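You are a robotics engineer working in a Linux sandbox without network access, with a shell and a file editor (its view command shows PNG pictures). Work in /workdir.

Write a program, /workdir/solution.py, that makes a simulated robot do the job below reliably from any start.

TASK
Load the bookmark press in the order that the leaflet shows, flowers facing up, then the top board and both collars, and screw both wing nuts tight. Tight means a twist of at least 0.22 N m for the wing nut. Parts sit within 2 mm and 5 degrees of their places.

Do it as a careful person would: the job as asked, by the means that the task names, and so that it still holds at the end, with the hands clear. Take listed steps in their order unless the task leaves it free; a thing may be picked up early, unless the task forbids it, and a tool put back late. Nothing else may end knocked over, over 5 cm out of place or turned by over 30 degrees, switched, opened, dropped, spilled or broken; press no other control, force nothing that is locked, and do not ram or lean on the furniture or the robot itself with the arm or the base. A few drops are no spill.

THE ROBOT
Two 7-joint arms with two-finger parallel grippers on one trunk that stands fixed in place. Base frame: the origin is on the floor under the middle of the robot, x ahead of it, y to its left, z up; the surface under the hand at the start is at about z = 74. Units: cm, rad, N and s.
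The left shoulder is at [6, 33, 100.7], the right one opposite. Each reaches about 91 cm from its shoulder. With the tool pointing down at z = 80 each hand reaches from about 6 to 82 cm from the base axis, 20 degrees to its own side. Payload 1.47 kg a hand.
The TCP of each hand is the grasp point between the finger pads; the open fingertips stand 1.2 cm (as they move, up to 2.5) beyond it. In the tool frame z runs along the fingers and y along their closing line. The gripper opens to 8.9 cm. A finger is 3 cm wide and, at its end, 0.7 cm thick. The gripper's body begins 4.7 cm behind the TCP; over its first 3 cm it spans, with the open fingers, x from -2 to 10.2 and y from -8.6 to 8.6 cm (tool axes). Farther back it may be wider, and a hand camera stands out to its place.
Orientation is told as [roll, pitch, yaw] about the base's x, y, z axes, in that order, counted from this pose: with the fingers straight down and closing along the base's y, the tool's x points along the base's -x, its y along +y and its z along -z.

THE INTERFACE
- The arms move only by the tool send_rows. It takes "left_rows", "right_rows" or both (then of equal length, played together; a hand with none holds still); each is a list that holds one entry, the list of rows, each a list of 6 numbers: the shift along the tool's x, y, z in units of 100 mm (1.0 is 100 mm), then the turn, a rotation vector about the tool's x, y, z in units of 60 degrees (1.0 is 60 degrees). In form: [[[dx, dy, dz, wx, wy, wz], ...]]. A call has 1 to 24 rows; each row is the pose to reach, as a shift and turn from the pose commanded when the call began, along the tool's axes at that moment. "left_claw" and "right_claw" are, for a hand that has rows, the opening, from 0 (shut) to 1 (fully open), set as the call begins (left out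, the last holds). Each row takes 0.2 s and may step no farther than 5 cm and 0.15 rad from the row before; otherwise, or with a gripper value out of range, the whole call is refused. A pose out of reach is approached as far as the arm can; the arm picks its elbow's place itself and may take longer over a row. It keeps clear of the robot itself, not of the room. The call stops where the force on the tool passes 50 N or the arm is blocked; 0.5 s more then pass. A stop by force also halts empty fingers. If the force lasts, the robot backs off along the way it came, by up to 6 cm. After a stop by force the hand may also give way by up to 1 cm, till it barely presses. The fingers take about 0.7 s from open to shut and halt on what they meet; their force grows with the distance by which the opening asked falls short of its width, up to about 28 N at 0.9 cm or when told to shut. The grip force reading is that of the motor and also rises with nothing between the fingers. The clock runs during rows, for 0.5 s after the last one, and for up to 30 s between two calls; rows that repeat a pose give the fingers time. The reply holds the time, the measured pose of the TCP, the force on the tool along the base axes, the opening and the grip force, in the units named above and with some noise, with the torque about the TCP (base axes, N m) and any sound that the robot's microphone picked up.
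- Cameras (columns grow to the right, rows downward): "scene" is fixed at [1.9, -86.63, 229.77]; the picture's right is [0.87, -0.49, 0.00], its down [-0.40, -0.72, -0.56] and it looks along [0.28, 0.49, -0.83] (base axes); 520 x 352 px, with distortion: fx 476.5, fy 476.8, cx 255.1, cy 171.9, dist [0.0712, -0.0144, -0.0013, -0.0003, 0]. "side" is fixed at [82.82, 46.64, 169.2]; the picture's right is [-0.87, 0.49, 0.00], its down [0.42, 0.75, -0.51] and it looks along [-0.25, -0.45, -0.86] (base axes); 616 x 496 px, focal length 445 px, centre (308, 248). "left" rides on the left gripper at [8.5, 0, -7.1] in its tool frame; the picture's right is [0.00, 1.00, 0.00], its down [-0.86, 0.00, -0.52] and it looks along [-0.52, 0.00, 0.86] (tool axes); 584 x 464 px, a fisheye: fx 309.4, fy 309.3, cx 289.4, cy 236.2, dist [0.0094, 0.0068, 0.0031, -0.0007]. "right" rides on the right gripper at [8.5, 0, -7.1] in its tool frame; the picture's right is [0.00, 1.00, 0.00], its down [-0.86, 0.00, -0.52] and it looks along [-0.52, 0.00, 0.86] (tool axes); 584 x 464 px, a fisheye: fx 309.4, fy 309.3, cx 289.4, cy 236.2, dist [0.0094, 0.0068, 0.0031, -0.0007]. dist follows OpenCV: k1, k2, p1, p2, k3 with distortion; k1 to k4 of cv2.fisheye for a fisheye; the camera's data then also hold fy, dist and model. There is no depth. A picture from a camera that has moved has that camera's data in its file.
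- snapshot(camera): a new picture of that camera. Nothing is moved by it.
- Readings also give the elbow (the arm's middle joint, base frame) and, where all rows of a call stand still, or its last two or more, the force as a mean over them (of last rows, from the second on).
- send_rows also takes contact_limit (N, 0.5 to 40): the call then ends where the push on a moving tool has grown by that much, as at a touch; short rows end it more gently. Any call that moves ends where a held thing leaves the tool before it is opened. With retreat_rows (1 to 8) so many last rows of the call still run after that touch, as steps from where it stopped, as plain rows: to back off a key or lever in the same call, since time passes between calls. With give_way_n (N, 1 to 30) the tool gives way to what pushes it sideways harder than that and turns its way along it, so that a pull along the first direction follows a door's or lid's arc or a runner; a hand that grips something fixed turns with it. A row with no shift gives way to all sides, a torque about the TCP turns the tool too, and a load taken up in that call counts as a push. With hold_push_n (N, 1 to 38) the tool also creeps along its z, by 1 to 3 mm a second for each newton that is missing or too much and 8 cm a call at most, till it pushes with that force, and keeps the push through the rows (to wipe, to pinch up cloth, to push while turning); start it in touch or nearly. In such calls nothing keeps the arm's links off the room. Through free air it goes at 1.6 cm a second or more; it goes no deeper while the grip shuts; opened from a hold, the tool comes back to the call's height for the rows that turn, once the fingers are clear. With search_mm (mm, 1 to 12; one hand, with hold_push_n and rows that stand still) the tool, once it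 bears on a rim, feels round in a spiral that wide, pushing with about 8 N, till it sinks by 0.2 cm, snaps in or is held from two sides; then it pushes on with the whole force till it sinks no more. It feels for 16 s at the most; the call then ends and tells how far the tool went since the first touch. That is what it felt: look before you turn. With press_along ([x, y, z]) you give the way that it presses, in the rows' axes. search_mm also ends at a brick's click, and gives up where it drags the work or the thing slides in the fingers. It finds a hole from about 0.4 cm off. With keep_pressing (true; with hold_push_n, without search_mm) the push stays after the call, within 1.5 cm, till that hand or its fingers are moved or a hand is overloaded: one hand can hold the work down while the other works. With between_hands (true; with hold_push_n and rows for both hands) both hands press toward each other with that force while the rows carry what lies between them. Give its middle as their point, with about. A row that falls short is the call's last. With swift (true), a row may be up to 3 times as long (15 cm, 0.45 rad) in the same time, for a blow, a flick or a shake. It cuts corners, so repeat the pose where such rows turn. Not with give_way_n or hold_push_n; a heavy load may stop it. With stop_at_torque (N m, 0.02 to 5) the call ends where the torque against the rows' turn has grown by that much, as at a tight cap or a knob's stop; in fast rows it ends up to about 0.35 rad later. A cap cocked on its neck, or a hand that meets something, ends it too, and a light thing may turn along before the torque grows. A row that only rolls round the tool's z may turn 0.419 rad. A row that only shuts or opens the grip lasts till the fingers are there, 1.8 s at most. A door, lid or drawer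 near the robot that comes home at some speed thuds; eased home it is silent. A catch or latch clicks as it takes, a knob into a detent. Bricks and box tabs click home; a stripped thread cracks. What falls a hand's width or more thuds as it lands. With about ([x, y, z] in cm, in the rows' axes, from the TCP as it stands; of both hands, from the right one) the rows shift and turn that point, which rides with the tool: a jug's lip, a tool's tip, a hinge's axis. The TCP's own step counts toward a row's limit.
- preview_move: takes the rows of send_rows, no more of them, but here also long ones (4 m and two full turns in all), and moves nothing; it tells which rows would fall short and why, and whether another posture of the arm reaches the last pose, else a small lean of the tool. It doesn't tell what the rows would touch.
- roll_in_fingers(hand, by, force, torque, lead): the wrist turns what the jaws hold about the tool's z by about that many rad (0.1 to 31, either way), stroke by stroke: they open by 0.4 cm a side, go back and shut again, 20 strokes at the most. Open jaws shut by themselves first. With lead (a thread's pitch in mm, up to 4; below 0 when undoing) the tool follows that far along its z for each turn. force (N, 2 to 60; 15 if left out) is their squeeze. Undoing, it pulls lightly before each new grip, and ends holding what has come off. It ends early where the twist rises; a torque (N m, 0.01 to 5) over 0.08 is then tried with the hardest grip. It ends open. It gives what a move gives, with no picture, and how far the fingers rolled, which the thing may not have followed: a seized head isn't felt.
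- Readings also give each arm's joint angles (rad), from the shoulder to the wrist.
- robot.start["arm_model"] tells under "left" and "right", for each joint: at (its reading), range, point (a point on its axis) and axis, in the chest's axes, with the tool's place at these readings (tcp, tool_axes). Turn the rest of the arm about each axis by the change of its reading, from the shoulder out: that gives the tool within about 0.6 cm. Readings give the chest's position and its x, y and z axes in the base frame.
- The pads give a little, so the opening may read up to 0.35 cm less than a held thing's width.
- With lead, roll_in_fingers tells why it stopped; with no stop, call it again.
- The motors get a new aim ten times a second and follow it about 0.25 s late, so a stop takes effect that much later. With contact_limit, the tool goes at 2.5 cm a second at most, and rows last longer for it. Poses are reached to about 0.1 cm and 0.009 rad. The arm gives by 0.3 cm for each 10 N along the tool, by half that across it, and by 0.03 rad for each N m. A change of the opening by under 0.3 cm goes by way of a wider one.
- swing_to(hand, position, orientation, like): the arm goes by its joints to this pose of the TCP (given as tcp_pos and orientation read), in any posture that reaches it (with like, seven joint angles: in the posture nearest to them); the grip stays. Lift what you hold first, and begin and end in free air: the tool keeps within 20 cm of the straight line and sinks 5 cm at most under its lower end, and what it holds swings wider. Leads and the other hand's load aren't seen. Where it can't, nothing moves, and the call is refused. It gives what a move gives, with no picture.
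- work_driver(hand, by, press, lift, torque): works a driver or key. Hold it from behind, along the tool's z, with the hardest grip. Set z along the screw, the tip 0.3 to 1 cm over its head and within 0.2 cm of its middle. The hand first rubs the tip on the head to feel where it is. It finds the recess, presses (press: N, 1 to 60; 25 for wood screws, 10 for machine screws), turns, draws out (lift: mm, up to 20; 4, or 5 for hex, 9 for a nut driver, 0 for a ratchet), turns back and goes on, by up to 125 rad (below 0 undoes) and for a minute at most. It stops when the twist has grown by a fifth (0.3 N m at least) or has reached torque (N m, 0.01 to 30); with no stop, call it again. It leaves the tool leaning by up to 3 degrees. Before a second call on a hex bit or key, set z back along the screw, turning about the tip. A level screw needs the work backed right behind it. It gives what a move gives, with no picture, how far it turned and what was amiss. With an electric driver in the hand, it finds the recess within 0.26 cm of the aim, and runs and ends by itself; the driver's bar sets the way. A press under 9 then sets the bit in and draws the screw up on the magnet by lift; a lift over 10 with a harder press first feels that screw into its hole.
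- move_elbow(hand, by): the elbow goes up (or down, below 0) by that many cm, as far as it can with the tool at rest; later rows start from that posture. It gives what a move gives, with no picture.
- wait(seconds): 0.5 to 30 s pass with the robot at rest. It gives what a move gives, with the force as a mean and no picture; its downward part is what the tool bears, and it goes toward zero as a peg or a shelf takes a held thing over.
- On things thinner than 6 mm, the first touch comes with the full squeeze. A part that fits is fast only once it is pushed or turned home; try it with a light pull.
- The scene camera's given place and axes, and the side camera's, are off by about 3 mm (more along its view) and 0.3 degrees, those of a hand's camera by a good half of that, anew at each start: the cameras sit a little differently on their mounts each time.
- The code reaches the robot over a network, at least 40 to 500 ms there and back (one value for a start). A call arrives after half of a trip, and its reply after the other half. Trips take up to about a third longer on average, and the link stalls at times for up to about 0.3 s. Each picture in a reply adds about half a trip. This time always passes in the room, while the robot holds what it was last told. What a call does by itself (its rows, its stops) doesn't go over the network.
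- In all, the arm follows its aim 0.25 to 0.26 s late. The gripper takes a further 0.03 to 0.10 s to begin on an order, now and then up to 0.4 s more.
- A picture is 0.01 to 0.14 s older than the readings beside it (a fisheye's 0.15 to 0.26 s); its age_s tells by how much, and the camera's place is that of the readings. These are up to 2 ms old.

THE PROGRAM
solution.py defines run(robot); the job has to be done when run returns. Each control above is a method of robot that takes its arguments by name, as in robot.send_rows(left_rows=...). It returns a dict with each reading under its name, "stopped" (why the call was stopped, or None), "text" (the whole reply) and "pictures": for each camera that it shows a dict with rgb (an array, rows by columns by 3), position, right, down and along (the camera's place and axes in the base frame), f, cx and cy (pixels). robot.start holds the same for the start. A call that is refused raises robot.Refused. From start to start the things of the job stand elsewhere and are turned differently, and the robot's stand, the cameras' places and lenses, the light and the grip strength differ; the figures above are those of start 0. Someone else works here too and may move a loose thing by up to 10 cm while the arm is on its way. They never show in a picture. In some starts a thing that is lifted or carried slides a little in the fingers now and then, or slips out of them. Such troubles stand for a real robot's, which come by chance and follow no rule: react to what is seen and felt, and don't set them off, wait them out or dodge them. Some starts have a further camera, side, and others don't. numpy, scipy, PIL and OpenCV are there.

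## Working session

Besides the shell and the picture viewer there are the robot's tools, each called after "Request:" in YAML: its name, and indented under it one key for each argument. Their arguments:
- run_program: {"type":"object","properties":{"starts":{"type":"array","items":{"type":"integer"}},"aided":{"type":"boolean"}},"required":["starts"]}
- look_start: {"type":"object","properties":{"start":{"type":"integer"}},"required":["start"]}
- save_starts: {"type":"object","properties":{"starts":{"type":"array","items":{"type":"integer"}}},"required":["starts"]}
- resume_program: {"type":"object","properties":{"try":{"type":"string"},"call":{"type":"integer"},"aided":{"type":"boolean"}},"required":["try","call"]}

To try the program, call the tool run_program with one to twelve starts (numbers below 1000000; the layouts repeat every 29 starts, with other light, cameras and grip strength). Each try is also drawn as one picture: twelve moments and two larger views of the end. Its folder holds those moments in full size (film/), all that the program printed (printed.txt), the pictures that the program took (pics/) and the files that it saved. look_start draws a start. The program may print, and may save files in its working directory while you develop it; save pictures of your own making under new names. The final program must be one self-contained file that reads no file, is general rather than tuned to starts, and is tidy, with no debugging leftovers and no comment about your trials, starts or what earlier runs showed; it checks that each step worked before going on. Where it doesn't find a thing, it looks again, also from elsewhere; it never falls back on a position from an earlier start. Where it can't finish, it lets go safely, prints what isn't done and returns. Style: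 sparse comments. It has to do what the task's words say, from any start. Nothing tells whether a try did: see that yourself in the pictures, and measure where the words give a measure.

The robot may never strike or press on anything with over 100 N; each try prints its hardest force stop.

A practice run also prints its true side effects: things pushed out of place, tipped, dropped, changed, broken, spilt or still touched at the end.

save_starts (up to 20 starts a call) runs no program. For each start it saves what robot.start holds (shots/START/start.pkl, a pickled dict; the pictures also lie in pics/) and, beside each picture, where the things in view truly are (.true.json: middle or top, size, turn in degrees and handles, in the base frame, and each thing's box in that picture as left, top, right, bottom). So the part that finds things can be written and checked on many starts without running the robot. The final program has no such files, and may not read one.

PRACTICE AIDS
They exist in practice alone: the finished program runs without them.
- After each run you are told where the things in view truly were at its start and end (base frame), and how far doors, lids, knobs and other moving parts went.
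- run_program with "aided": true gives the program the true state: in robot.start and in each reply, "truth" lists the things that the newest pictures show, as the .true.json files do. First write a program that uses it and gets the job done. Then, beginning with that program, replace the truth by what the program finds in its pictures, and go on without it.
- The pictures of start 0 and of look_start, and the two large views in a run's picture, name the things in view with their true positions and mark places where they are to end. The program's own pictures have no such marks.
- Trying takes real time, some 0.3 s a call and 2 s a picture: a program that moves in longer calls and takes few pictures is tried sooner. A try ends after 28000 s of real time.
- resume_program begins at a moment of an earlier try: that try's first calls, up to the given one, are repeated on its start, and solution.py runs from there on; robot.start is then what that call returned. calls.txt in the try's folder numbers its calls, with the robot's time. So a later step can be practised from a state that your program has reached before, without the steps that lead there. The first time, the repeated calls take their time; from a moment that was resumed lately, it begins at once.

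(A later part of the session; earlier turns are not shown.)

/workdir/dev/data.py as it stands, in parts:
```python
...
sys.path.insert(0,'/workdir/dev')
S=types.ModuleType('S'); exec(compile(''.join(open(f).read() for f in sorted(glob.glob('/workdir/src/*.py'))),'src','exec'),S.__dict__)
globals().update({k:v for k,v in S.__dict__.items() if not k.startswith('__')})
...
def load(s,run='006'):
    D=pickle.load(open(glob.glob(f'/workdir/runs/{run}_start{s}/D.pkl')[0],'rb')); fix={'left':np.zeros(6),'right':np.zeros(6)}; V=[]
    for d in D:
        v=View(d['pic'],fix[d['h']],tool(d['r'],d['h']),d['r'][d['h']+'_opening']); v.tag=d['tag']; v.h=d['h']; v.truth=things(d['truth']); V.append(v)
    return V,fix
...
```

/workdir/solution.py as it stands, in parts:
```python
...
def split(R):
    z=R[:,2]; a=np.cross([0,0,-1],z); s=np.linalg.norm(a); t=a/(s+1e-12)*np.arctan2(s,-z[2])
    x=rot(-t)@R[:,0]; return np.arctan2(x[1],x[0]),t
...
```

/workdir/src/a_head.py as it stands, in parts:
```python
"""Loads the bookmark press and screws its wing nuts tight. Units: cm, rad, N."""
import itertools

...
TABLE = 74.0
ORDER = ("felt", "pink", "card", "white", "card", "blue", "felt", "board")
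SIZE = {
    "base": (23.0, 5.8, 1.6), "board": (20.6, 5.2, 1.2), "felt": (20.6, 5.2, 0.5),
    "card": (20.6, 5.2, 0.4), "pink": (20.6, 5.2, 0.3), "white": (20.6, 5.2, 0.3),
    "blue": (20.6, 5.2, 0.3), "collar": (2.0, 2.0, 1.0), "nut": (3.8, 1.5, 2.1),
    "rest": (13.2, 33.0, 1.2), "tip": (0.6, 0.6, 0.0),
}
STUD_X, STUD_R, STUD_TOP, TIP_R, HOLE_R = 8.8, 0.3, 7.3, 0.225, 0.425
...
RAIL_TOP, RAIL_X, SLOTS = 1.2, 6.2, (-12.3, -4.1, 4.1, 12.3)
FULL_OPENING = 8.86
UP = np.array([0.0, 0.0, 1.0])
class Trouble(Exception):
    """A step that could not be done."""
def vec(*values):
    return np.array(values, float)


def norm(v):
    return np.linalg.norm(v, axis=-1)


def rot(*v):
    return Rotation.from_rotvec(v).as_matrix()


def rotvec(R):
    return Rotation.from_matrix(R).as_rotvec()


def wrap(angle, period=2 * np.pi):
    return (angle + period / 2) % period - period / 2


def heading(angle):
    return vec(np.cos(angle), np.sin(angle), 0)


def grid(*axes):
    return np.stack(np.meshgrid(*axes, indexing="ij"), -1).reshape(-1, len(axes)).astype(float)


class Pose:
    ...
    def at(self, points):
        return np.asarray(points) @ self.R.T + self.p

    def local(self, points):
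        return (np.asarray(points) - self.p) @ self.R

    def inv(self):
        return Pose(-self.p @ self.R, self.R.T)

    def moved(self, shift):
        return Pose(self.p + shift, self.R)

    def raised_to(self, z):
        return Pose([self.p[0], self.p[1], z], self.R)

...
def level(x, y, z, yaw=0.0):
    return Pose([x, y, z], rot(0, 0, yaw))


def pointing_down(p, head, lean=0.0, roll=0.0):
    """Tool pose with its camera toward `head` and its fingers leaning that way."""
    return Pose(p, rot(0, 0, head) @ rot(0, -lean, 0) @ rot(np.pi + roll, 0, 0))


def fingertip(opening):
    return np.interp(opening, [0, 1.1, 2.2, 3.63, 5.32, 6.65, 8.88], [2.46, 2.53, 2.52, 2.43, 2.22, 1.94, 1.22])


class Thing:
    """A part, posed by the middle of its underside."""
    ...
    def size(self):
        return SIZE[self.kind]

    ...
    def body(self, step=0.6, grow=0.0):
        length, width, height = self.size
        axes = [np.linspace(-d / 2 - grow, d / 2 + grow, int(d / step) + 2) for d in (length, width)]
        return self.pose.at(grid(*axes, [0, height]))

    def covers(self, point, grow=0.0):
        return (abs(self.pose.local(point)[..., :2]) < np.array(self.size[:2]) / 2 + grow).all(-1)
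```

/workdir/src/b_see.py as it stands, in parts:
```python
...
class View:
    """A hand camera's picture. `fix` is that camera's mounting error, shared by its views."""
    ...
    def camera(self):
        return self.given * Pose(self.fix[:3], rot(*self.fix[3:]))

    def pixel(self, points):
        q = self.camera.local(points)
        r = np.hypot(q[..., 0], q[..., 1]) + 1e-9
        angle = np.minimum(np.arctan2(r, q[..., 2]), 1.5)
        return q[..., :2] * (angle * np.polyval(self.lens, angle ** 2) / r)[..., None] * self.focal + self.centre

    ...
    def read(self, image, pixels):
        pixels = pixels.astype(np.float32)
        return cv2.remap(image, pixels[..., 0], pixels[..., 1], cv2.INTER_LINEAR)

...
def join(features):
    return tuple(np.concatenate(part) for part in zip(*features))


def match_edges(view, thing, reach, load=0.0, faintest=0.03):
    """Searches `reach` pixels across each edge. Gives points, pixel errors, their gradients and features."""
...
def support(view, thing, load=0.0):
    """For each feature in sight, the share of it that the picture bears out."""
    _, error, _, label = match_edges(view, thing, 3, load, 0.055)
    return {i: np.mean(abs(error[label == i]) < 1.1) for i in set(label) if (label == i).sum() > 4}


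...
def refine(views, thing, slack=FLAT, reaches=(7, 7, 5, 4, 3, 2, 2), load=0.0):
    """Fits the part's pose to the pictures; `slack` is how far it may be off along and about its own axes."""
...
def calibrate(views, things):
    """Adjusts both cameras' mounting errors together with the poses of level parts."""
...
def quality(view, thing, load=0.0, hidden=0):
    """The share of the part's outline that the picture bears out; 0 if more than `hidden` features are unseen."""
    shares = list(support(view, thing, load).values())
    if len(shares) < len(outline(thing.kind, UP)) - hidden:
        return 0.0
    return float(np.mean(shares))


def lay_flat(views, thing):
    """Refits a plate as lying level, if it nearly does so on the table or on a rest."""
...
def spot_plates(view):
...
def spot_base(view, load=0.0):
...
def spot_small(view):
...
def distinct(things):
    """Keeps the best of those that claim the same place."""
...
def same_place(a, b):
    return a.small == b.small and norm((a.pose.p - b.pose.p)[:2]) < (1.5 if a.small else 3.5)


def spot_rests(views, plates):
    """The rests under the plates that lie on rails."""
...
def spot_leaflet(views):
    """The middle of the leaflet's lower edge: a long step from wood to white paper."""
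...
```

```bash
cd /workdir && cat > src/c_arm.py <<'E'
# ---------------------------------------------------------------- moving


def head_and_lean(R):
    axis = np.cross(-UP, R[:, 2])
    lean = axis / (norm(axis) + 1e-12) * np.arctan2(norm(axis), -R[2, 2])
    x = rot(*-lean) @ R[:, 0]
    return np.arctan2(x[1], x[0]), lean


class Arm:
    def __init__(self, robot, side):
        self.robot, self.side, self.reply = robot, side, robot.start
        self.sign = 1 if side == "left" else -1
        self.shoulder = vec(6, 33 * self.sign, 100.7)
        self.home = pointing_down([27, 46 * self.sign, 102], 0.55 * self.sign)
        self.fix = np.zeros(6)
        self.held = None

    def reading(self, name):
        return np.array(self.reply[f"{self.side}_{name}"], float)

    @property
    def pose(self):
        turn = Rotation.from_euler("xyz", self.reading("orientation")).as_matrix()
        return Pose(self.reading("tcp_pos"), turn @ np.diag([-1.0, 1, -1]))

    @property
    def opening(self):
        return float(self.reading("opening"))

    def bearing(self, p):
        return np.arctan2(p[..., 1] - self.shoulder[1], p[..., 0] - self.shoulder[0])

    def twist(self, p, R):
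        """The last joint's angle, nearly: how far the camera is turned from pointing away from the shoulder."""
        return wrap(np.arctan2(R[..., 1, 0], R[..., 0, 0]) - self.bearing(p))

    def spare_reach(self, p, R):
        z = R[..., 2]
        wrist = p - 24.7 * z - self.shoulder
        along = (wrist * z).sum(-1)
        return 64.88 - np.hypot(along, norm(wrist - along[..., None] * z) - 7.6)

    def reaches(self, p, R, spare=0.7):
        return (self.spare_reach(p, R) > spare) & (abs(self.twist(p, R)) < 2.5) & (norm((p - self.shoulder)[..., :2]) > 24)

    def steps(self, start, end, stride=4.5):
        """A straight way, on which the wrist turns the way that keeps it from its stop."""
        ends = []
        for pose in (start, end):
            head, lean = head_and_lean(pose.R)
            ends.append(np.r_[pose.p, self.bearing(pose.p) + wrap(head - self.bearing(pose.p)), lean])
        change = ends[1] - ends[0]
        count = int(np.ceil(max(1, norm(change[:3]) / stride, (abs(change[3]) + norm(change[4:])) / 0.14)))
        way = ends[0] + change * np.arange(1, count + 1)[:, None] / count
        return [Pose(q[:3], rot(*q[4:]) @ pointing_down(q[:3], q[3]).R) for q in way]

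    def play(self, poses, opening=None, **options):
        """Sends the poses as rows; gives the reason if the call was stopped."""
        start = self.pose
        if opening is not None:
            options[f"{self.side}_claw"] = float(np.clip(opening / FULL_OPENING, 0, 1))
        for first in range(0, len(poses), 24):
            part = [start.inv() * pose for pose in poses[first:first + 24]]
            rows = [np.r_[row.p / 10, rotvec(row.R) / (np.pi / 3)].tolist() for row in part]
            self.reply = self.robot.send_rows(**{f"{self.side}_rows": [rows]}, **options)
            debug_move(self, poses, options)  #DBG
            if self.reply["stopped"]:
                return self.reply["stopped"]
            start = start * part[-1]
        return None

    def go(self, *corners, opening=None, stride=4.5, **options):
        poses = [self.pose]
        for corner in corners:
            poses += self.steps(poses[-1], corner, stride) + [corner]
        return self.play(poses[1:], opening, **options)

    def feel_to(self, target, limit=4.0, **options):
        """Moves slowly and stops at a touch."""
        return self.go(target, stride=0.4, contact_limit=limit, **options)

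    def settle(self, target, within=0.08):
        for _ in range(3):
            off = self.pose.inv() * target
            if norm(off.p) + 6 * norm(rotvec(off.R)) > within:
                self.go(target, stride=2)

    def set_jaws(self, opening):
        self.play([self.pose] * 4, opening)

    def swing_home(self):
        euler = Rotation.from_matrix(self.home.R @ np.diag([-1.0, 1, -1])).as_euler("xyz")
        self.reply = self.robot.swing_to(hand=self.side, position=self.home.p.tolist(), orientation=euler.tolist(),
                                         like=[-0.55, 0, 0, 2, 0, 1.2, 0])

    def look(self):
        picture = self.robot.snapshot(camera=self.side)["pictures"][self.side]
        debug_look(self)  #DBG
        return View(picture, self.fix, self.pose, self.opening)


def hand_boxes(opening, held=None):
    """The gripper, and what it holds, as boxes: (pose in the tool's axes, low corner, high corner)."""
    tip, inner = fingertip(opening), opening / 2
    boxes = [([-2.2, -8.6, -8], [2.2, 8.6, -4.7]), ([0, -4.5, -12], [10.2, 4.5, -4.7]), ([-5, -6, -27], [9, 6, -7.7]),
             ([-1.6, -inner - 2.2, -5], [1.6, inner + 2.2, tip - 3.7]),
             ([-1.5, inner, -4], [1.5, inner + 0.75, tip]), ([-1.5, -inner - 0.75, -4], [1.5, -inner, tip])]
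    boxes = [(Pose([0, 0, 0]), vec(*low), vec(*high)) for low, high in boxes]
    return boxes + [part_box(held)] if held else boxes


def part_box(thing):
    half = np.array(thing.size[:2]) / 2
    return thing.pose, np.r_[-half, 0], np.r_[half, STUD_TOP]


def clearance(tool, boxes, cloud):
    """The least distance from the boxes, riding on the tool, to the points of the cloud."""
    near = tool.local(cloud[(abs(cloud[:, :2] - tool.p[:2]) < 26).all(1)])
    gaps = [9.0]
    for pose, low, high in boxes if len(near) else ():
        points = pose.local(near)
        gaps.append(norm(np.maximum(np.maximum(low - points, points - high), 0)).min())
    return min(gaps)


def finger_corners(opening):
    return grid([-1.5, 1.5], [-opening / 2 - 0.7, -opening / 2, opening / 2, opening / 2 + 0.7], [fingertip(opening)])


class Grip:
    """A way to hold a part: the tool's pose in the part's axes. Only a plain one will do to fit the part."""

    def __init__(self, kind, cost, head, lean=0.0, roll=0.0, skew=0.0, offset=0.0, depth=0.0):
        length, width, height = SIZE[kind]
        across = {"collar": 2.0, "nut": 3.8 if abs(skew) > 1 else 1.4}.get(kind, width)
        self.kind, self.cost, self.skew = kind, cost, skew
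        self.width = across
        self.plain = lean <= (0.2 if length > 5 else 0) and abs(offset) <= 2.5 and not (roll or skew)
        if length > 5:
            self.opening = min(FULL_OPENING, (width + 3 * abs(np.sin(skew))) / np.cos(skew) + 1.4)
        else:
            self.opening = 5.6 if skew else across + 2.0
        R = pointing_down([0, 0, 0], head + skew, lean, roll).R
        bite = R @ vec(-1.5 * min(1, lean / 0.6), 0, fingertip(across))
        lowest = (grid([-1.5], [-across / 2, across / 2], [fingertip(across)]) @ R.T)[:, 2].max()
        self.pose = Pose([offset - bite[0], -bite[1], height - depth - lowest], R)
        self.feet = self.pose.at(np.r_[finger_corners(across), finger_corners(self.opening)])


@functools.lru_cache(None)
def grips(kind):
    """All the grips for a kind of part, the best first."""
    leans, height = (0, 0.1, 0.2, 0.35, 0.5, 0.65, 0.8, 0.95), SIZE[kind][2]
    if kind == "collar":
        ways = [Grip(kind, 4 * lean, head, lean, depth=0.85) for head in np.arange(24) * np.pi / 12 for lean in leans]
    elif kind == "nut":
        ways = [Grip(kind, 4 * lean + 3 * abs(skew), head, lean, skew=skew, depth=1.9) for head in (0, np.pi)
                for lean in leans for skew in (0, 0.25, -0.25, 0.5, -0.5, 1.35, -1.35, 1.57, -1.57)]
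    else:
        depths = (height - 0.2, 0.65, 0.35) if height > 1 else (height + 0.35, height - 0.03)
        ways = [Grip(kind, 3 * lean + 9 * abs(roll) + 7 * abs(skew) + 0.2 * abs(offset) + 2 * (depths[0] - depth),
                     head, lean, roll, skew, offset, depth)
                for head, lean, roll, skew, offset, depth in itertools.product(
                    (0, np.pi), leans, (0, 0.08, -0.08, 0.2, -0.2), (0, 0.2, -0.2, 0.4, -0.4, 0.55, -0.55),
                    (0, 2.3, -2.3, 4.5, -4.5, 6.5, -6.5), depths)]
    ways.sort(key=lambda way: way.cost)
    return ways, np.array([way.pose.p for way in ways]), np.array([way.pose.R for way in ways])


E
cat > src/d_job.py <<'E'
# ---------------------------------------------------------------- the job


class Lost(Exception):
    """The part is not where it should be: to be found and taken again."""


class Job:
    def __init__(self, robot):
        self.robot = robot
        self.arms = [Arm(robot, side) for side in ("left", "right")]
        self.active = None
        self.loose, self.rests, self.leaflet, self.base = [], [], None, None
        self.load = 0.0
        self.on_stud = {-1: [], 1: []}

    # ---- the table and what is on it

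    def cloud(self, without=None, press=True):
        """Points on everything that a hand could run into."""
        parts = [t.body() for t in self.loose if t is not without] + [np.zeros((0, 3))]
        for rest in self.rests:
            parts.append(rest.pose.at(grid([-6.6, -5.8, 5.8, 6.6], np.linspace(-16.5, 16.5, 56), [RAIL_TOP])))
            parts.append(rest.pose.at(grid(np.linspace(-6, 6, 21), [-16.4, -15.8, -15.2, 15.2, 15.8, 16.4], [0.4])))
        if self.leaflet:
            face = grid(np.linspace(0, 1, 30), np.linspace(-21, 21, 43))
            parts.append(self.leaflet.at(np.c_[13.4 * face[:, 0], face[:, 1], 26.5 * face[:, 0]]))
            parts.append(self.leaflet.at(grid(np.linspace(0, 19.3, 30), [-21, 21], [0.4])))
        if self.base and press and without is not self.base:
            parts.append(self.base.body() + [0, 0, self.load])
            for end, fitted in self.on_stud.items():
                radius, top = ((0.3, STUD_TOP), (1.0, STUD_TOP), (1.9, STUD_TOP + 2.1))[len(fitted)]
                parts += [self.base.pose.at(arc(end * STUD_X, z, radius, 12)[0]) for z in np.arange(top, 2, -0.7)]
        return np.concatenate(parts)

    def on_press(self, thing):
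        if thing.small:
            return self.base.covers(thing.pose.p, 0.8)
        return norm(self.base.pose.local(thing.pose.p)[:2]) < 1.0

    def merge(self, sightings):
        """One part for each place at which some were seen, of the kind that most sightings give."""
        things = []
        for best in distinct(sightings):
            group = [s for s in sightings if same_place(s, best)]
            kind = max({s.kind for s in group}, key=lambda k: sum(s.score for s in group if s.kind == k))
            thing = max((s for s in group if s.kind == kind), key=lambda s: s.score)
            things.append(Thing(kind, thing.pose, sum(s.score for s in group if s.kind == kind)))
        return things

    def notice(self, view, small):
        """Updates the loose plates, or the small parts, from a picture."""
        found = spot_small(view) if small else spot_plates(view)
        for thing in found:
            if self.on_press(thing) or not self.open_ground(thing):
                continue
            known = [t for t in self.loose if same_place(t, thing)]
            if known and known[0].kind != thing.kind and known[0].score > thing.score:
                continue
            self.loose = [t for t in self.loose if t not in known] + [thing]

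    def open_ground(self, thing):
        if not thing.small:
            return True
        if self.leaflet and (abs(self.leaflet.local(thing.pose.p)[:2] - [20, 0]) < [20, 21.5]).all():
            return False
        return not any(t.covers(thing.pose.p, 0.5) for t in self.loose if not t.small)

    def lookouts(self, arm):
        return [pointing_down([x, y * arm.sign, 104], 0, lean)
                for x, y, lean in ((47, 36, 0.1), (66, 36, 0.45), (64, 9, 0.45), (47, 9, 0.1))]

    def survey(self):
        """Finds everything, and calibrates both hand cameras on the plates."""
        views, close, plates, bases = [], [], [], []
        for arm in self.arms:
            arm.swing_home()
        for arm in self.arms:
            for pose in self.lookouts(arm):
                self.travel(arm, pose, FULL_OPENING)
                views.append(arm.look())
                plates += spot_plates(views[-1])
                bases += spot_base(views[-1])
            middle = min([t.pose.p for t in plates] or [pose.p], key=lambda p: norm(p[:2] - [52, 28 * arm.sign]))
            for twist, z in ((-2.1, 92), (0, 88), (2.1, 92)):
                self.travel(arm, pointing_down([*middle[:2], z], arm.bearing(middle) + twist))
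                close.append(arm.look())
                plates += spot_plates(close[-1])
        plates = self.merge(plates)
        bases = [b for b in self.merge(bases) if not any(same_place(b, t) for t in plates)]
        self.base = max(bases, key=lambda t: t.score, default=None)
        plates = [lay_flat(views + close, refine(views + close, t, LOOSE)) for t in plates]
        calibrate(views + close, [t for t in plates + [self.base] if t and t.pose.tilt < 1e-4])
        self.loose = plates
        self.rests, self.leaflet = spot_rests(views, plates), spot_leaflet(views)
        if not self.base:
            self.find_base()
        small = [t for view in views for t in spot_small(view) if self.open_ground(t) and not self.on_press(t)]
        self.loose += self.merge(small)
        debug_world(self)  #DBG

    def sweep(self, about=None):
        """Pictures of the table: first from round about a place, then of all of it."""
        if about is not None:
            arm = min(self.arms, key=lambda a: norm(about - a.shoulder))
            for turn, height in ((0, 22), (1.2, 26), (-1.2, 26)):
                for lean in np.arange(0, 0.9, 0.15):
                    head = arm.bearing(about) + (0 if lean else turn)
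                    pose = pointing_down(np.r_[about[:2], TABLE + height] - 28 * lean * heading(head + turn / 3), head, lean)
                    if arm.reaches(pose.p, pose.R) and clearance(pose, hand_boxes(FULL_OPENING), self.cloud()) > 2:
                        self.travel(arm, pose, FULL_OPENING)
                        yield arm.look()
                        break
        for shift in ([0, 0, 0], [-6, 7, -7]):
            for arm in sorted(self.arms, key=lambda a: a is not self.active):
                for pose in self.lookouts(arm):
                    self.travel(arm, pose.moved(vec(*shift) * [1, arm.sign, 1]), FULL_OPENING)
                    yield arm.look()

    def find_base(self):
        for view in self.sweep(self.base and self.base.pose.p):
            found = [b for b in spot_base(view, self.load) if not any(same_place(b, t) for t in self.loose)]
            if found:
                self.adopt_base(found[0].pose)
                return
        raise Trouble("the press base is nowhere to be seen")

    def adopt_base(self, pose):
        if self.base and pose.R[:, 0] @ self.base.pose.R[:, 0] < 0:
            pose = pose * level(0, 0, 0, np.pi)
        self.base = Thing("base", level(*pose.p[:2], TABLE, pose.yaw))

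    def search(self, kind, about=None):
        count = sum(t.kind == kind for t in self.loose)
        for view in self.sweep(about):
            self.notice(view, kind in ("collar", "nut"))
            if sum(t.kind == kind for t in self.loose) > count:
                return
        if not count:
            raise Trouble(f"no {kind} is to be seen")

    # ---- getting about

    def travel(self, arm, target, opening=None):
        """Goes up, across and down, no higher than it takes to pass over everything."""
        if self.active not in (None, arm):
            self.travel(self.active, self.active.home)
        self.active = arm
        start, cloud = arm.pose, self.cloud()
        boxes = hand_boxes(max(arm.opening, opening or 0), arm.held)
        best = (-1, None)
        for back, z in itertools.product((0, 10), np.arange(min(start.p[2], target.p[2]), 100, 1.5)):
            ends = [pose.raised_to(max(z, pose.p[2])) for pose in (start, target)]
            if back:
                ends[1:1] = [end.moved(-back * heading(arm.bearing(end.p))) for end in ends]
            way = [pose for a, b in zip(ends, ends[1:]) for pose in [a] + arm.steps(a, b, 1.5)]
            gap = min(clearance(pose, boxes, cloud) for pose in way)
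            gap = min(gap, min(pose.at(finger_corners(arm.opening))[:, 2].min() for pose in way) - TABLE)
            best = max(best, (gap, ends), key=lambda b: b[0])
            if gap > 1.1:
                break
        corners = [start]
        for corner in best[1] + [target]:
            if norm(corner.p - corners[-1].p) + norm(rotvec(corner.R.T @ corners[-1].R)) > 0.01:
                corners.append(corner)
        stopped = arm.go(*corners[1:] or [target], opening=opening)
        if stopped and arm.held:
            self.check_hold(arm)
        if stopped:
            arm.go(arm.pose.moved(4 * UP), target.moved(4 * UP), target)

    # ---- choosing a grip

    def can_be_at(self, arm, tool, rise, boxes, cloud, gap=0.25):
        way = [tool, tool.moved(rise * UP)]
        return all(arm.reaches(pose.p, pose.R) and clearance(pose, boxes, cloud) > gap for pose in way)

    def takes(self, thing, plain, hands=None):
        """The (arm, grip) pairs that get hold of the part where it lies, the best first."""
        ways, places, turns = grips(thing.kind)
        p, R = thing.pose.at(places), thing.pose.R @ turns
        options = []
        for arm in hands or self.arms:
            usable = arm.reaches(p, R) & arm.reaches(p + 5 * UP, R)
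            effort = 0.12 * abs(arm.twist(p, R)) + 0.015 * norm(p - arm.shoulder) + 0.3 * (arm is not self.active)
            options += [(ways[i].cost + effort[i], arm, ways[i]) for i in np.flatnonzero(usable) if ways[i].plain or not plain]
        cloud = self.cloud(thing)
        for _, arm, grip in sorted(options, key=lambda option: option[0]):
            tool = thing.pose * grip.pose
            if thing.pose.at(grip.feet)[:, 2].min() > TABLE and all(
                    self.can_be_at(arm, tool, 5, hand_boxes(opening), cloud, 0.2) for opening in (grip.opening, grip.width)):
                yield arm, grip

    def seats(self, kind, base=None):
        """The poses that the part may end in."""
        base = base or self.base.pose
        top = SIZE["base"][2] + self.load
        if kind not in ("collar", "nut"):
            return [base * level(0, 0, top, yaw) for yaw in (0, np.pi)]
        return [base * level(end * STUD_X, 0, top + (kind == "nut"), yaw) for end, fitted in self.on_stud.items()
                if len(fitted) == (kind == "nut") for yaw in np.arange(12) * np.pi / 6]

    def seat_for(self, arm, kind, held, base=None):
        """The seat that this arm gets to best with the part as it is held, or None."""
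        cloud, boxes = self.cloud(press=False), hand_boxes(FULL_OPENING)
        tools = [(seat, seat * held.inv()) for seat in self.seats(kind, base)]
        for seat, tool in sorted(tools, key=lambda t: abs(arm.twist(t[1].p, t[1].R)) + 0.05 * norm(t[1].p - arm.shoulder)):
            turns = [Pose(tool.p, rot(0, 0, a) @ tool.R) for a in ((-1.6, -0.8, 0, 0.8, 1.6) if kind == "nut" else (0,))]
            if all(self.can_be_at(arm, pose, TABLE + STUD_TOP + 2 - seat.p[2], boxes, cloud, 0.8) for pose in turns):
                return seat
        return None

    def straight_way(self, thing):
        """An arm and grip with which the part goes from where it lies onto the press."""
        return next(((arm, grip) for arm, grip in self.takes(thing, True)
                     if self.seat_for(arm, thing.kind, grip.pose.inv())), None)

    def set_down_place(self, arm, about):
        """A free place to put the held part, from which it can go onto the press."""
        held, cloud = arm.held, self.cloud()
        spots = [(p, yaw) for p in grid(np.arange(38, 74, 3), np.arange(-45, 46, 3), [TABLE])
                 for yaw in np.arange(12) * np.pi / 6]
        if not held.small:
            spots += [(rest.pose.at([0, y, RAIL_TOP]), rest.pose.yaw + turn) for rest in self.rests for y in SLOTS
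                      for turn in (0, np.pi)]
        yaw_now = (arm.pose * held.pose).yaw
        spots.sort(key=lambda s: norm(s[0] - about) + 4 * abs(wrap(s[1] - yaw_now)) - 12 * (s[0][2] > TABLE))
        for p, yaw in spots:
            if min(norm((p - a.shoulder)[:2]) for a in self.arms) > 69:
                continue
            thing = Thing(held.kind, level(*p, yaw))
            tool = thing.pose * held.pose.inv()
            if not arm.reaches(tool.p, tool.R) or thing.body(9)[:, 0].min() < 35:
                continue
            room = 0.15 if p[2] > TABLE else 1.5
            if (clearance(Pose([0, 0, 0.3 * (p[2] > TABLE)]).moved(p), [(level(0, 0, 0, yaw), *part_box(thing)[1:])], cloud) > room
                    and self.can_be_at(arm, tool.moved(0.3 * UP), 4, hand_boxes(arm.opening + 1.5), cloud)
                    and self.straight_way(thing)):
                return thing.pose
        return None

    # ---- taking and putting down

    def recognise(self, view, thing):
        """The part as this picture shows it, if it is about where it was thought to be."""
        if thing.small:
            found = [t for t in spot_small(view) if t.kind == thing.kind and norm(t.pose.p - thing.pose.p) < 2]
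            return refine([view], found[0]) if found else None
        if thing.kind == "base":
            seen = refine([view], thing, load=self.load)
        else:
            seen = lay_flat([view], refine([view], thing, LOOSE, (12, 9, 7, 5, 4, 3, 2, 2)))
        seen.score = quality(view, seen, hidden=1)
        return seen if seen.score > 0.75 and min(support(view, seen).values()) > 0.25 else None

    def in_hand(self, arm, view):
        """Measures how the held part sits in the fingers; gives how well the picture bears that out."""
        kind = arm.held.kind
        slack = vec(0.3, 0.06, 0.12, 0.01, 0.08, 0.05) if arm.held.small else vec(1.5, 0.1, 0.3, 0.02, 0.15, 0.02)
        reach = 0.35 if arm.held.small else 1.0
        tries = sorted(grid([0, -reach, reach, -2 * reach, 2 * reach], [0, -0.35, 0.35], [0, -0.12, 0.12, -0.3, 0.3]),
                       key=lambda t: norm(t / [reach, 0.35, 0.12]))
        best, pivot = (0.0, None), Pose([0, 0, arm.held.pose.p[2]])
        for x, z, pitch in tries:
            guess = view.tool * pivot * Pose([x, 0, z], rot(0, pitch, 0)) * pivot.inv() * arm.held.pose
            fit = refine([view], Thing(kind, guess), slack, (9, 7, 5, 4, 3, 2, 2))
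            shares = list(support(view, fit).values()) or [0]
            best = max(best, (0.7 * np.mean(shares) + 0.3 * min(shares), fit), key=lambda b: b[0])
            if best[0] > 0.75:
                break
        if best[0] > 0.5:
            arm.held.pose = view.tool.inv() * best[1].pose
        debug_held(arm, view, best)  #DBG
        return best[0]

    def check_hold(self, arm):
        arm.reply = self.robot.wait(seconds=0.5)
        if arm.opening < 0.25 or (not arm.held.small and arm.opening < 4):
            self.last_seen, arm.held = (arm.pose * arm.held.pose).p, None
            raise Lost

    def take(self, arm, grip, thing):
        """Looks at the part from above, grips it and lifts it. False if it has to be planned anew."""
        self.travel(arm, (thing.pose * grip.pose).moved(5 * UP), FULL_OPENING)
        view = arm.look()
        seen = self.recognise(view, thing)
        debug_seen(view, thing, seen)  #DBG
        if not seen:
            self.loose = [t for t in self.loose if t is not thing]
            self.last_seen = thing.pose.p
            raise Lost
        yaw = thing.pose.yaw if thing.kind == "collar" else thing.pose.yaw + wrap(seen.pose.yaw - thing.pose.yaw, np.pi)
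        before, thing.pose = thing.pose, seen.pose * level(0, 0, 0, yaw - seen.pose.yaw)
        change = before.inv() * thing.pose
        if norm(change.p) > 0.5 or norm(rotvec(change.R)) > (0.2 if thing.small else 0.05):
            return False
        tool = thing.pose * grip.pose
        above = tool.moved((thing.size[2] + 1.2) * UP)
        arm.go(above, opening=grip.opening, stride=1.5)
        arm.settle(above, 0.12)
        if arm.feel_to(tool) and arm.pose.p[2] > tool.p[2] + 0.25:
            arm.go(tool.moved(5 * UP))
            return False
        arm.set_jaws(0)
        if not 0.8 * grip.width - 0.3 < arm.opening < grip.width + (3 if grip.skew else 0.4):
            arm.set_jaws(grip.opening)
            arm.go(tool.moved(5 * UP))
            return False
        aligned = level(0, 0, 0, -grip.skew if abs(grip.skew) < 1 else 0) * Pose([0, 0, 0])
        bite = Pose(thing.pose.local(arm.pose.at([0, 0, fingertip(grip.width)])) * [1, 1, 0])
        arm.held = Thing(thing.kind, arm.pose.inv() * thing.pose * bite * aligned.inv() * bite.inv())
        self.loose = [t for t in self.loose if t is not thing]
        arm.go(arm.pose.moved(2.5 * UP), stride=1.0)
        self.check_hold(arm)
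        self.in_hand(arm, arm.look())
        return True

    def set_down(self, arm, place):
        tool = place * arm.held.pose.inv()
        self.travel(arm, tool.moved(2 * UP))
        self.check_hold(arm)
        self.in_hand(arm, arm.look())
        tool = place * arm.held.pose.inv()
        arm.settle(tool.moved(2 * UP), 0.25)
        arm.feel_to(tool.moved(-0.1 * UP), 3)
        thing, arm.held = Thing(arm.held.kind, place, 1.0), None
        arm.set_jaws(arm.opening + 1.5)
        arm.go(arm.pose.moved(4 * UP), stride=2)
        return thing

    def restage(self, arm):
        place = self.set_down_place(arm, (arm.pose * arm.held.pose).p)
        debug("restage", place and place.p)  #DBG
        if not place:
            raise Trouble(f"there is no room to put the {arm.held.kind} down for a new grip")
        self.loose.append(self.set_down(arm, place))

    def fetch(self, kind):
        """Ends with such a part in a hand that can fit it, after putting it down nearer if need be."""
        for _ in range(10):
            parts = sorted((t for t in self.loose if t.kind == kind), key=lambda t: -min(t.score, 1.5))
            if not parts:
                self.search(kind)
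                continue
            plans = [(way, t) for t in parts[:2] for way in [self.straight_way(t)] if way]
            straight = bool(plans)
            plans = plans or [(way, t) for t in parts[:2] for way in itertools.islice(self.takes(t, False), 1)]
            if not plans:
                raise Trouble(f"the {kind} lies where no grip gets it")
            (arm, grip), thing = min(plans, key=lambda plan: plan[0][1].cost + 0.3 * (plan[0][0] is not self.active)
                                     - 0.01 * norm(plan[1].pose.p - plan[0][0].shoulder) * 0)
            debug("fetch", kind, thing.pose.p, arm.side, straight, vars(grip)["cost"], grip.skew, grip.pose.p)  #DBG
            if self.take(arm, grip, thing):
                if straight:
                    return arm
                self.restage(arm)
        raise Trouble(f"the {kind} could not be gripped")

    # ---- fitting parts

    def stud_in_view(self, view, end):
        """Where the bright tip of that stud is, seen from above; None if it isn't near where it should be."""
        expected = self.base.pose.at([end * STUD_X, 0, STUD_TOP])
        shifts = grid(np.linspace(-0.45, 0.45, 31), np.linspace(-0.45, 0.45, 31), [0])
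        disc, rim = (view.read(view.rgb, view.pixel(expected + shifts[:, None] + ring)).min(-1) for ring in
                     (np.r_[arc(0, 0, 0.16, 10)[0], arc(0, 0, 0.06, 3)[0]], arc(0, 0, 0.275, 16)[0]))
        score = np.log((np.percentile(disc, 20, axis=1) + 20) / (np.percentile(rim, 75, axis=1) + 20))
        tip = refine([view], Thing("tip", Pose(expected + shifts[score.argmax()])), FLAT, (2, 2, 2))
        debug("tip", tip.pose.p - expected, score.max(), quality(view, tip))  #DBG
        return tip.pose.p if score.max() > 0.12 and quality(view, tip) > 0.6 else None

    def line_up(self, arm, seat, gap):
        """Brings the held part to just over the tips of the studs, until its holes are over them."""
        rel = self.base.pose.inv() * seat
        holes = [[0, 0, 0]] if arm.held.small else [[-STUD_X, 0, 0], [STUD_X, 0, 0]]
        for attempt in range(6):
            view = arm.look()
            if self.in_hand(arm, view) < 0.5:
                self.check_hold(arm)
                return False
            end = np.sign(self.base.pose.local(view.camera.p)[0])
            if not arm.held.small and norm(self.base.pose.local(view.camera.p)[:2] - [end * STUD_X, 0]) < 1.2:
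                tip = self.stud_in_view(view, end)
                if tip is not None:
                    self.base.pose = self.base.pose.moved(tip - self.base.pose.at([end * STUD_X, 0, STUD_TOP]))
            goal = (self.base.pose * rel).raised_to(TABLE + STUD_TOP + gap)
            off = (arm.pose * arm.held.pose).at(holes) - goal.at(holes)
            debug("off", off)  #DBG
            if norm(off[:, :2]).max() < 0.04 + 0.006 * attempt and abs(off[:, 2]).max() < 0.2:
                break
            arm.go(goal * arm.held.pose.inv(), stride=1)
        return True

    def stack(self, arm):
        """Slips the held plate over the studs and lets it go on the stack."""
        kind = arm.held.kind
        for _ in range(4):
            seat = self.seat_for(arm, kind, arm.held.pose)
            if not seat:
                break
            self.travel(arm, seat.raised_to(TABLE + STUD_TOP + 1.3) * arm.held.pose.inv())
            self.check_hold(arm)
            if not self.line_up(arm, seat, 0.35):
                break
            before, top = arm.held.pose, arm.pose
            blocked = arm.feel_to(top.moved(-1.8 * UP), 2.5)
            self.in_hand(arm, arm.look())
            change = before.inv() * arm.held.pose
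            if blocked or norm(rotvec(change.R)) > 0.04 or abs(change.p[2]) > 0.5:
                arm.go(top.moved(1.5 * UP), stride=1)
                continue
            lowest = min(arm.pose.at(finger_corners(arm.opening))[:, 2].min() - 0.1, (arm.pose * arm.held.pose).p[2])
            arm.feel_to(arm.pose.moved((seat.p[2] - lowest) * UP), 4)
            arm.held = None
            arm.set_jaws(6.8)
            return self.confirm_plate(arm, kind, seat)
        self.restage(arm)
        return False

    def confirm_plate(self, arm, kind, seat):
        arm.go(arm.pose.raised_to(TABLE + STUD_TOP + 4.5), opening=FULL_OPENING)
        view = arm.look()
        plate = refine([view], Thing(kind, seat), vec(0.3, 0.3, 0.5, 0.02, 0.05, 0.02))
        base = refine([view], self.base, load=self.load + SIZE[kind][2])
        debug("confirm", kind, seat.local(plate.pose.p), plate.pose.tilt, quality(view, plate, hidden=2), self.base.pose.local(base.pose.p), base.pose.yaw - self.base.pose.yaw, support(view, base, self.load + SIZE[kind][2]))  #DBG
        self.adopt_base(base.pose)
        self.load += SIZE[kind][2]
        return True

    def over_stud(self, arm, seat):
        """Finds the stud with the camera right above it, then lines the held part up with it."""
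        end = np.sign(self.base.pose.local(seat.p)[0])
        rel = self.base.pose.inv() * seat
        tool = seat.raised_to(TABLE + STUD_TOP + 1.3) * arm.held.pose.inv()
        self.travel(arm, tool.moved(-7.5 * tool.R[:, 0]))
        self.check_hold(arm)
        view = arm.look()
        self.in_hand(arm, view)
        tip = self.stud_in_view(view, end)
        if tip is not None:
            self.base.pose = self.base.pose.moved(tip - self.base.pose.at([end * STUD_X, 0, STUD_TOP]))
        seat = self.base.pose * rel
        arm.go(*(seat.raised_to(TABLE + STUD_TOP + gap) * arm.held.pose.inv() for gap in (1.3, 0.3)), stride=2)
        self.line_up(arm, seat, 0.3)
        return end

    def fit_collar(self, arm):
        seat = self.seat_for(arm, "collar", arm.held.pose)
        end = self.over_stud(arm, seat)
        arm.feel_to(arm.pose.moved((seat.p[2] - 0.1 - (arm.pose * arm.held.pose).p[2]) * UP), 4)
        debug("collar z", (arm.pose * arm.held.pose).p[2] - seat.p[2])  #DBG
        arm.held = None
        arm.set_jaws(4)
        arm.go(arm.pose.moved(6 * UP))
        self.on_stud[end].append("collar")
        return True

    def install(self, kind):
        for _ in range(6):
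            try:
                arm = self.fetch(kind)
                if {"collar": self.fit_collar, "nut": self.fit_nut}.get(kind, self.stack)(arm):
                    debug_save(self, kind)  #DBG
                    return
            except Lost:
                debug("lost", kind, self.last_seen)  #DBG
                self.search(kind, self.last_seen)
        raise Trouble(f"the {kind} would not go on")

    def fit_nut(self, arm):
        seat = self.seat_for(arm, "nut", arm.held.pose)
        end = self.over_stud(arm, seat)
        debug_save(self, "prenut")  #DBG
        raise Trouble("stop")


def run(robot):
    job = debug_start(Job(robot))
    try:
        job.survey()
        for kind in ORDER + ("collar", "collar", "nut", "nut"):
            job.install(kind)
    except Trouble as trouble:
        print("Not done:", trouble)
E
sed -i 's/^import itertools$/import functools\nimport itertools/' src/a_head.py
cat > dev/debug.py <<'E'


import pickle, os, traceback
np.set_printoptions(precision=3, suppress=True, linewidth=200)
_D = dict(calls=0, looks=[], f=None, job=None)
def debug(*a):
    if _D['f'] is None: _D['f'] = open('log.txt', 'w')
    def s(x):
        if isinstance(x, (float, np.floating)): return '%.3f' % x
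        if isinstance(x, dict): return '{' + ' '.join('%s:%s' % (k, s(v)) for k, v in x.items()) + '}'
        return str(x).replace('\n', '')
    print('[%d]' % _D['calls'], *map(s, a), file=_D['f'], flush=True)
def debug_move(arm, poses, o):
    r = arm.reply
    debug(' mv', arm.side[0], len(poses), arm.pose.p.round(2), 'err', (arm.pose.p - poses[-1].p).round(2), 'op %.2f' % arm.opening, 'F', arm.reading('ft_force'), 'Tz %.2f' % arm.reading('wrist_torque')[2], {k: v for k, v in o.items()} or '', r['stopped'] or '', [l for l in r['text'].split('\n') if 'sound' in l or 'heard' in l] or '')
def debug_look(arm):
    _D['looks'].append((_D['calls'], arm.side, arm.pose.p, arm.pose.R, arm.opening, arm.fix.copy()))
    pickle.dump(_D['looks'], open('looks.pkl', 'wb'))
def debug_draw(v, t, name, load=0):
    P, e, _, _ = match_edges(v, t, 3, load); k = 2
    im = cv2.resize(v.rgb[..., ::-1].astype(np.uint8), None, fx=k, fy=k, interpolation=cv2.INTER_CUBIC)
    for u, x in zip(v.pixel(P), e): cv2.circle(im, tuple(int(a) for a in ((u + .5) * k - .5) * 8), 8, (0, 255, 0) if abs(x) < 1.1 else (0, 0, 255), -1, cv2.LINE_AA, 3)
    cv2.imwrite('d%03d_%s.jpg' % (_D['calls'], name), im)
def debug_held(arm, view, best):
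    h = arm.held.pose
    debug('held', arm.held.kind, 'q', best[0], h.p, 'rv', rotvec(h.R @ rot(np.pi, 0, 0) @ rot(0, 0, np.pi * (h.R[0, 0] < 0))), best[1] and support(view, best[1]))
    if best[1] and best[0] < .75: debug_draw(view, best[1], 'held')
def debug_seen(view, thing, seen):
    debug('seen', thing.kind, *((seen.pose.p, seen.pose.p - thing.pose.p, 'dyaw', wrap(seen.pose.yaw - thing.pose.yaw, np.pi), 'tilt', seen.pose.tilt, support(view, seen)) if seen else ('NOT',)))
    if not seen: debug_draw(view, thing, 'unseen')
def debug_world(job):
    for t in job.loose + job.rests + [job.base]: debug(' thing', t.kind, t.pose.p, 'yaw %.0f tilt %.1f' % (np.degrees(t.pose.yaw), np.degrees(t.pose.tilt)), t.score)
    debug('leaflet', job.leaflet and job.leaflet.p, 'fix', [a.fix for a in job.arms])
def _pack(t): return t and (t.kind, t.pose.p, t.pose.R, t.score)
def _unpack(x): return x and Thing(x[0], Pose(x[1], x[2]), x[3])
def debug_save(job, name):
    debug('SAVE', name)
    pickle.dump(dict(loose=[_pack(t) for t in job.loose], rests=[_pack(t) for t in job.rests], base=_pack(job.base), leaflet=job.leaflet and (job.leaflet.p, job.leaflet.R), load=job.load, on=job.on_stud,
                     fix=[a.fix for a in job.arms], held=[_pack(a.held) for a in job.arms], active=job.arms.index(job.active), done=getattr(job, 'done', None)), open('s%03d.pkl' % _D['calls'], 'wb'))
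def debug_load(job, f):
    d = pickle.load(open(f, 'rb'))
    job.loose = [_unpack(x) for x in d['loose']]; job.rests = [_unpack(x) for x in d['rests']]; job.base = _unpack(d['base']); job.leaflet = d['leaflet'] and Pose(*d['leaflet']); job.load = d['load']; job.on_stud = d['on']; job.active = job.arms[d['active']]; job.done = d['done']
    for a, f, h in zip(job.arms, d['fix'], d['held']): a.fix[:] = f; a.held = _unpack(h)
class _Count:
    def __init__(s, r): s._r = r
    def __getattr__(s, k):
        a = getattr(s._r, k)
        if k in ('start', 'Refused'): return a
        def f(*p, **kw):
            r = a(*p, **kw); _D['calls'] += 1; return r
        return f
def debug_start(job):
    job.robot = _Count(job.robot)
    for a in job.arms: a.robot = job.robot
    return job
E
cat > dev/build.py <<'E'
import sys,glob,re
src=''.join(open(f).read() for f in sorted(glob.glob('/workdir/src/*.py')))
if 'final' in sys.argv:
    src=''.join(l for l in src.splitlines(True) if '#DBG' not in l).replace('debug_start(Job(robot))','Job(robot)')
    assert 'debug' not in src
else:
    src+=open('/workdir/dev/debug.py').read()
    for f in sys.argv[1:]: src+='\n'+open(f).read()
open('/workdir/solution.py','w').write(src); compile(src,'s','exec'); print(src.count('\n'),'lines')
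E
python dev/build.py && python - <<'E'
import sys,time; sys.path.insert(0,'/workdir/dev')
from data import *
t=time.time(); print(len(grips('card')[0]),time.time()-t); 
for k in('card','collar','nut'): g=grips(k)[0][0]; print(g.pose.p,g.opening,g.feet[:,2].min())
E
```

```text
1232 lines
7840 1.6271586418151855
[0.   0.   1.88] 6.6 -0.350000000000001
[0.   0.   2.67] 4.0 0.1499999999999999
[0.   0.   2.73] 3.4 0.20000000000000018
```

Request:
run_program:
  starts: [0]

```text
start 0: the program crashed; ended at 8 s after 2 calls; force stops 0; side effects: none; picture: runs/007_start0/film.png
truly, at the start (base frame, cm): press base middle [45.9, 0.6, 77.6], turned -161.0 degrees; felt pad middle [66.6, 26.7, 75.4], turned -99.0 degrees; pink blotter middle [51.1, -30.3, 75.3], turned -81.0 degrees; corrugated card middle [50.4, 29.4, 75.4], turned -99.0 degrees; white blotter middle [58.5, 28.1, 75.3], turned -99.0 degrees; corrugated card middle [59.2, -29.0, 75.4], turned -81.0 degrees; blue blotter middle [43.0, -31.6, 75.3], turned -81.0 degrees; felt pad middle [67.3, -27.6, 75.4], turned -81.0 degrees; top board middle [74.7, 25.4, 75.8], turned -99.0 degrees; brass collar middle [88.3, 27.1, 74.5], turned -155.0 degrees; brass collar middle [60.9, -2.5, 74.5], turned 4.0 degrees; wing nut middle [77.2, 3.5, 75.0], turned 58.0 degrees; wing nut middle [71.4, 8.8, 75.0], turned -34.0 degrees; layer rest middle [62.5, 27.4, 74.6], turned -99.0 degrees; layer rest middle [55.1, -29.6, 74.6], turned -81.0 degrees
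truly, at the end (base frame, cm): press base middle [45.9, 0.6, 77.6], turned -161.0 degrees; felt pad middle [66.6, 26.7, 75.4], turned -99.0 degrees; pink blotter middle [51.1, -30.3, 75.3], turned -81.0 degrees; corrugated card middle [50.4, 29.4, 75.4], turned -99.0 degrees; white blotter middle [58.5, 28.1, 75.3], turned -99.0 degrees; corrugated card middle [59.2, -29.0, 75.4], turned -81.0 degrees; blue blotter middle [43.0, -31.6, 75.3], turned -81.0 degrees; felt pad middle [67.3, -27.6, 75.4], turned -81.0 degrees; top board middle [74.7, 25.4, 75.8], turned -99.0 degrees; brass collar middle [88.3, 27.1, 74.5], turned -155.0 degrees; brass collar middle [60.9, -2.5, 74.5], turned 4.0 degrees; wing nut middle [77.2, 3.5, 75.0], turned 58.0 degrees; wing nut middle [71.4, 8.8, 75.0], turned -34.0 degrees; layer rest middle [55.1, -29.6, 74.6], turned -81.0 degrees
Traceback (most recent call last):
  File "solution.py", line 1173, in run
    job.survey()
    ~~~~~~~~~~^^
  File "solution.py", line 773, in survey
    self.travel(arm, pose, FULL_OPENING)
    ~~~~~~~~~~~^^^^^^^^^^^^^^^^^^^^^^^^^
  File "solution.py", line 856, in travel
    for corner in best[1] + [target]:
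                  ~~~~~~~~^~~~~~~~~~
TypeError: unsupported operand type(s) for +: 'NoneType' and 'list'
```

```bash
cd /workdir && sed -i 's/np.arange(min(start.p\[2\], target.p\[2\]), 100, 1.5)/min(start.p[2], target.p[2]) + np.arange(0, 20, 1.5)/' src/d_job.py && python dev/build.py && wc -l src/*
```

```text
1232 lines
  122 src/a_head.py
  399 src/b_see.py
  172 src/c_arm.py
  484 src/d_job.py
 1177 total
```

Request:
run_program:
  starts: [0]

```text
start 0: the program ran to its end; ended at 509 s after 330 calls; force stops 0; side effects: bp nut1 is still touched; picture: runs/008_start0/film.png
truly, at the start (base frame, cm): press base middle [45.9, 0.6, 77.6], turned -161.0 degrees; felt pad middle [66.6, 26.7, 75.4], turned -99.0 degrees; pink blotter middle [51.1, -30.3, 75.3], turned -81.0 degrees; corrugated card middle [50.4, 29.4, 75.4], turned -99.0 degrees; white blotter middle [58.5, 28.1, 75.3], turned -99.0 degrees; corrugated card middle [59.2, -29.0, 75.4], turned -81.0 degrees; blue blotter middle [43.0, -31.6, 75.3], turned -81.0 degrees; felt pad middle [67.3, -27.6, 75.4], turned -81.0 degrees; top board middle [74.7, 25.4, 75.8], turned -99.0 degrees; brass collar middle [88.3, 27.1, 74.5], turned -155.0 degrees; brass collar middle [60.9, -2.5, 74.5], turned 4.0 degrees; wing nut middle [77.2, 3.5, 75.0], turned 58.0 degrees; wing nut middle [71.4, 8.8, 75.0], turned -34.0 degrees; layer rest middle [62.5, 27.4, 74.6], turned -99.0 degrees; layer rest middle [55.1, -29.6, 74.6], turned -81.0 degrees
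truly, at the end (base frame, cm): press base middle [45.8, 0.7, 77.6], turned -161.0 degrees; felt pad middle [45.8, 0.7, 78.0], turned -161.0 degrees; pink blotter middle [45.7, 0.6, 76.2], turned 19.0 degrees; corrugated card middle [45.7, 0.6, 77.2], turned -161.0 degrees; white blotter middle [45.9, 0.6, 76.9], turned -160.0 degrees; corrugated card middle [45.7, 0.6, 76.6], turned 20.0 degrees; blue blotter middle [45.7, 0.6, 77.6], turned 19.0 degrees; felt pad middle [45.9, 0.7, 75.8], turned 20.0 degrees; top board middle [45.8, 0.5, 78.8], turned -161.0 degrees; brass collar middle [54.1, 3.6, 79.9], turned 155.0 degrees; brass collar middle [37.4, -2.3, 79.9], turned -8.0 degrees; wing nut middle [77.2, 3.5, 75.0], turned 58.0 degrees; wing nut middle [37.5, -2.2, 83.0], turned -41.0 degrees; layer rest middle [55.3, -29.6, 74.6], turned -81.0 degrees; layer rest middle [62.5, 27.4, 74.6], turned -99.0 degrees
Not done: stop
```

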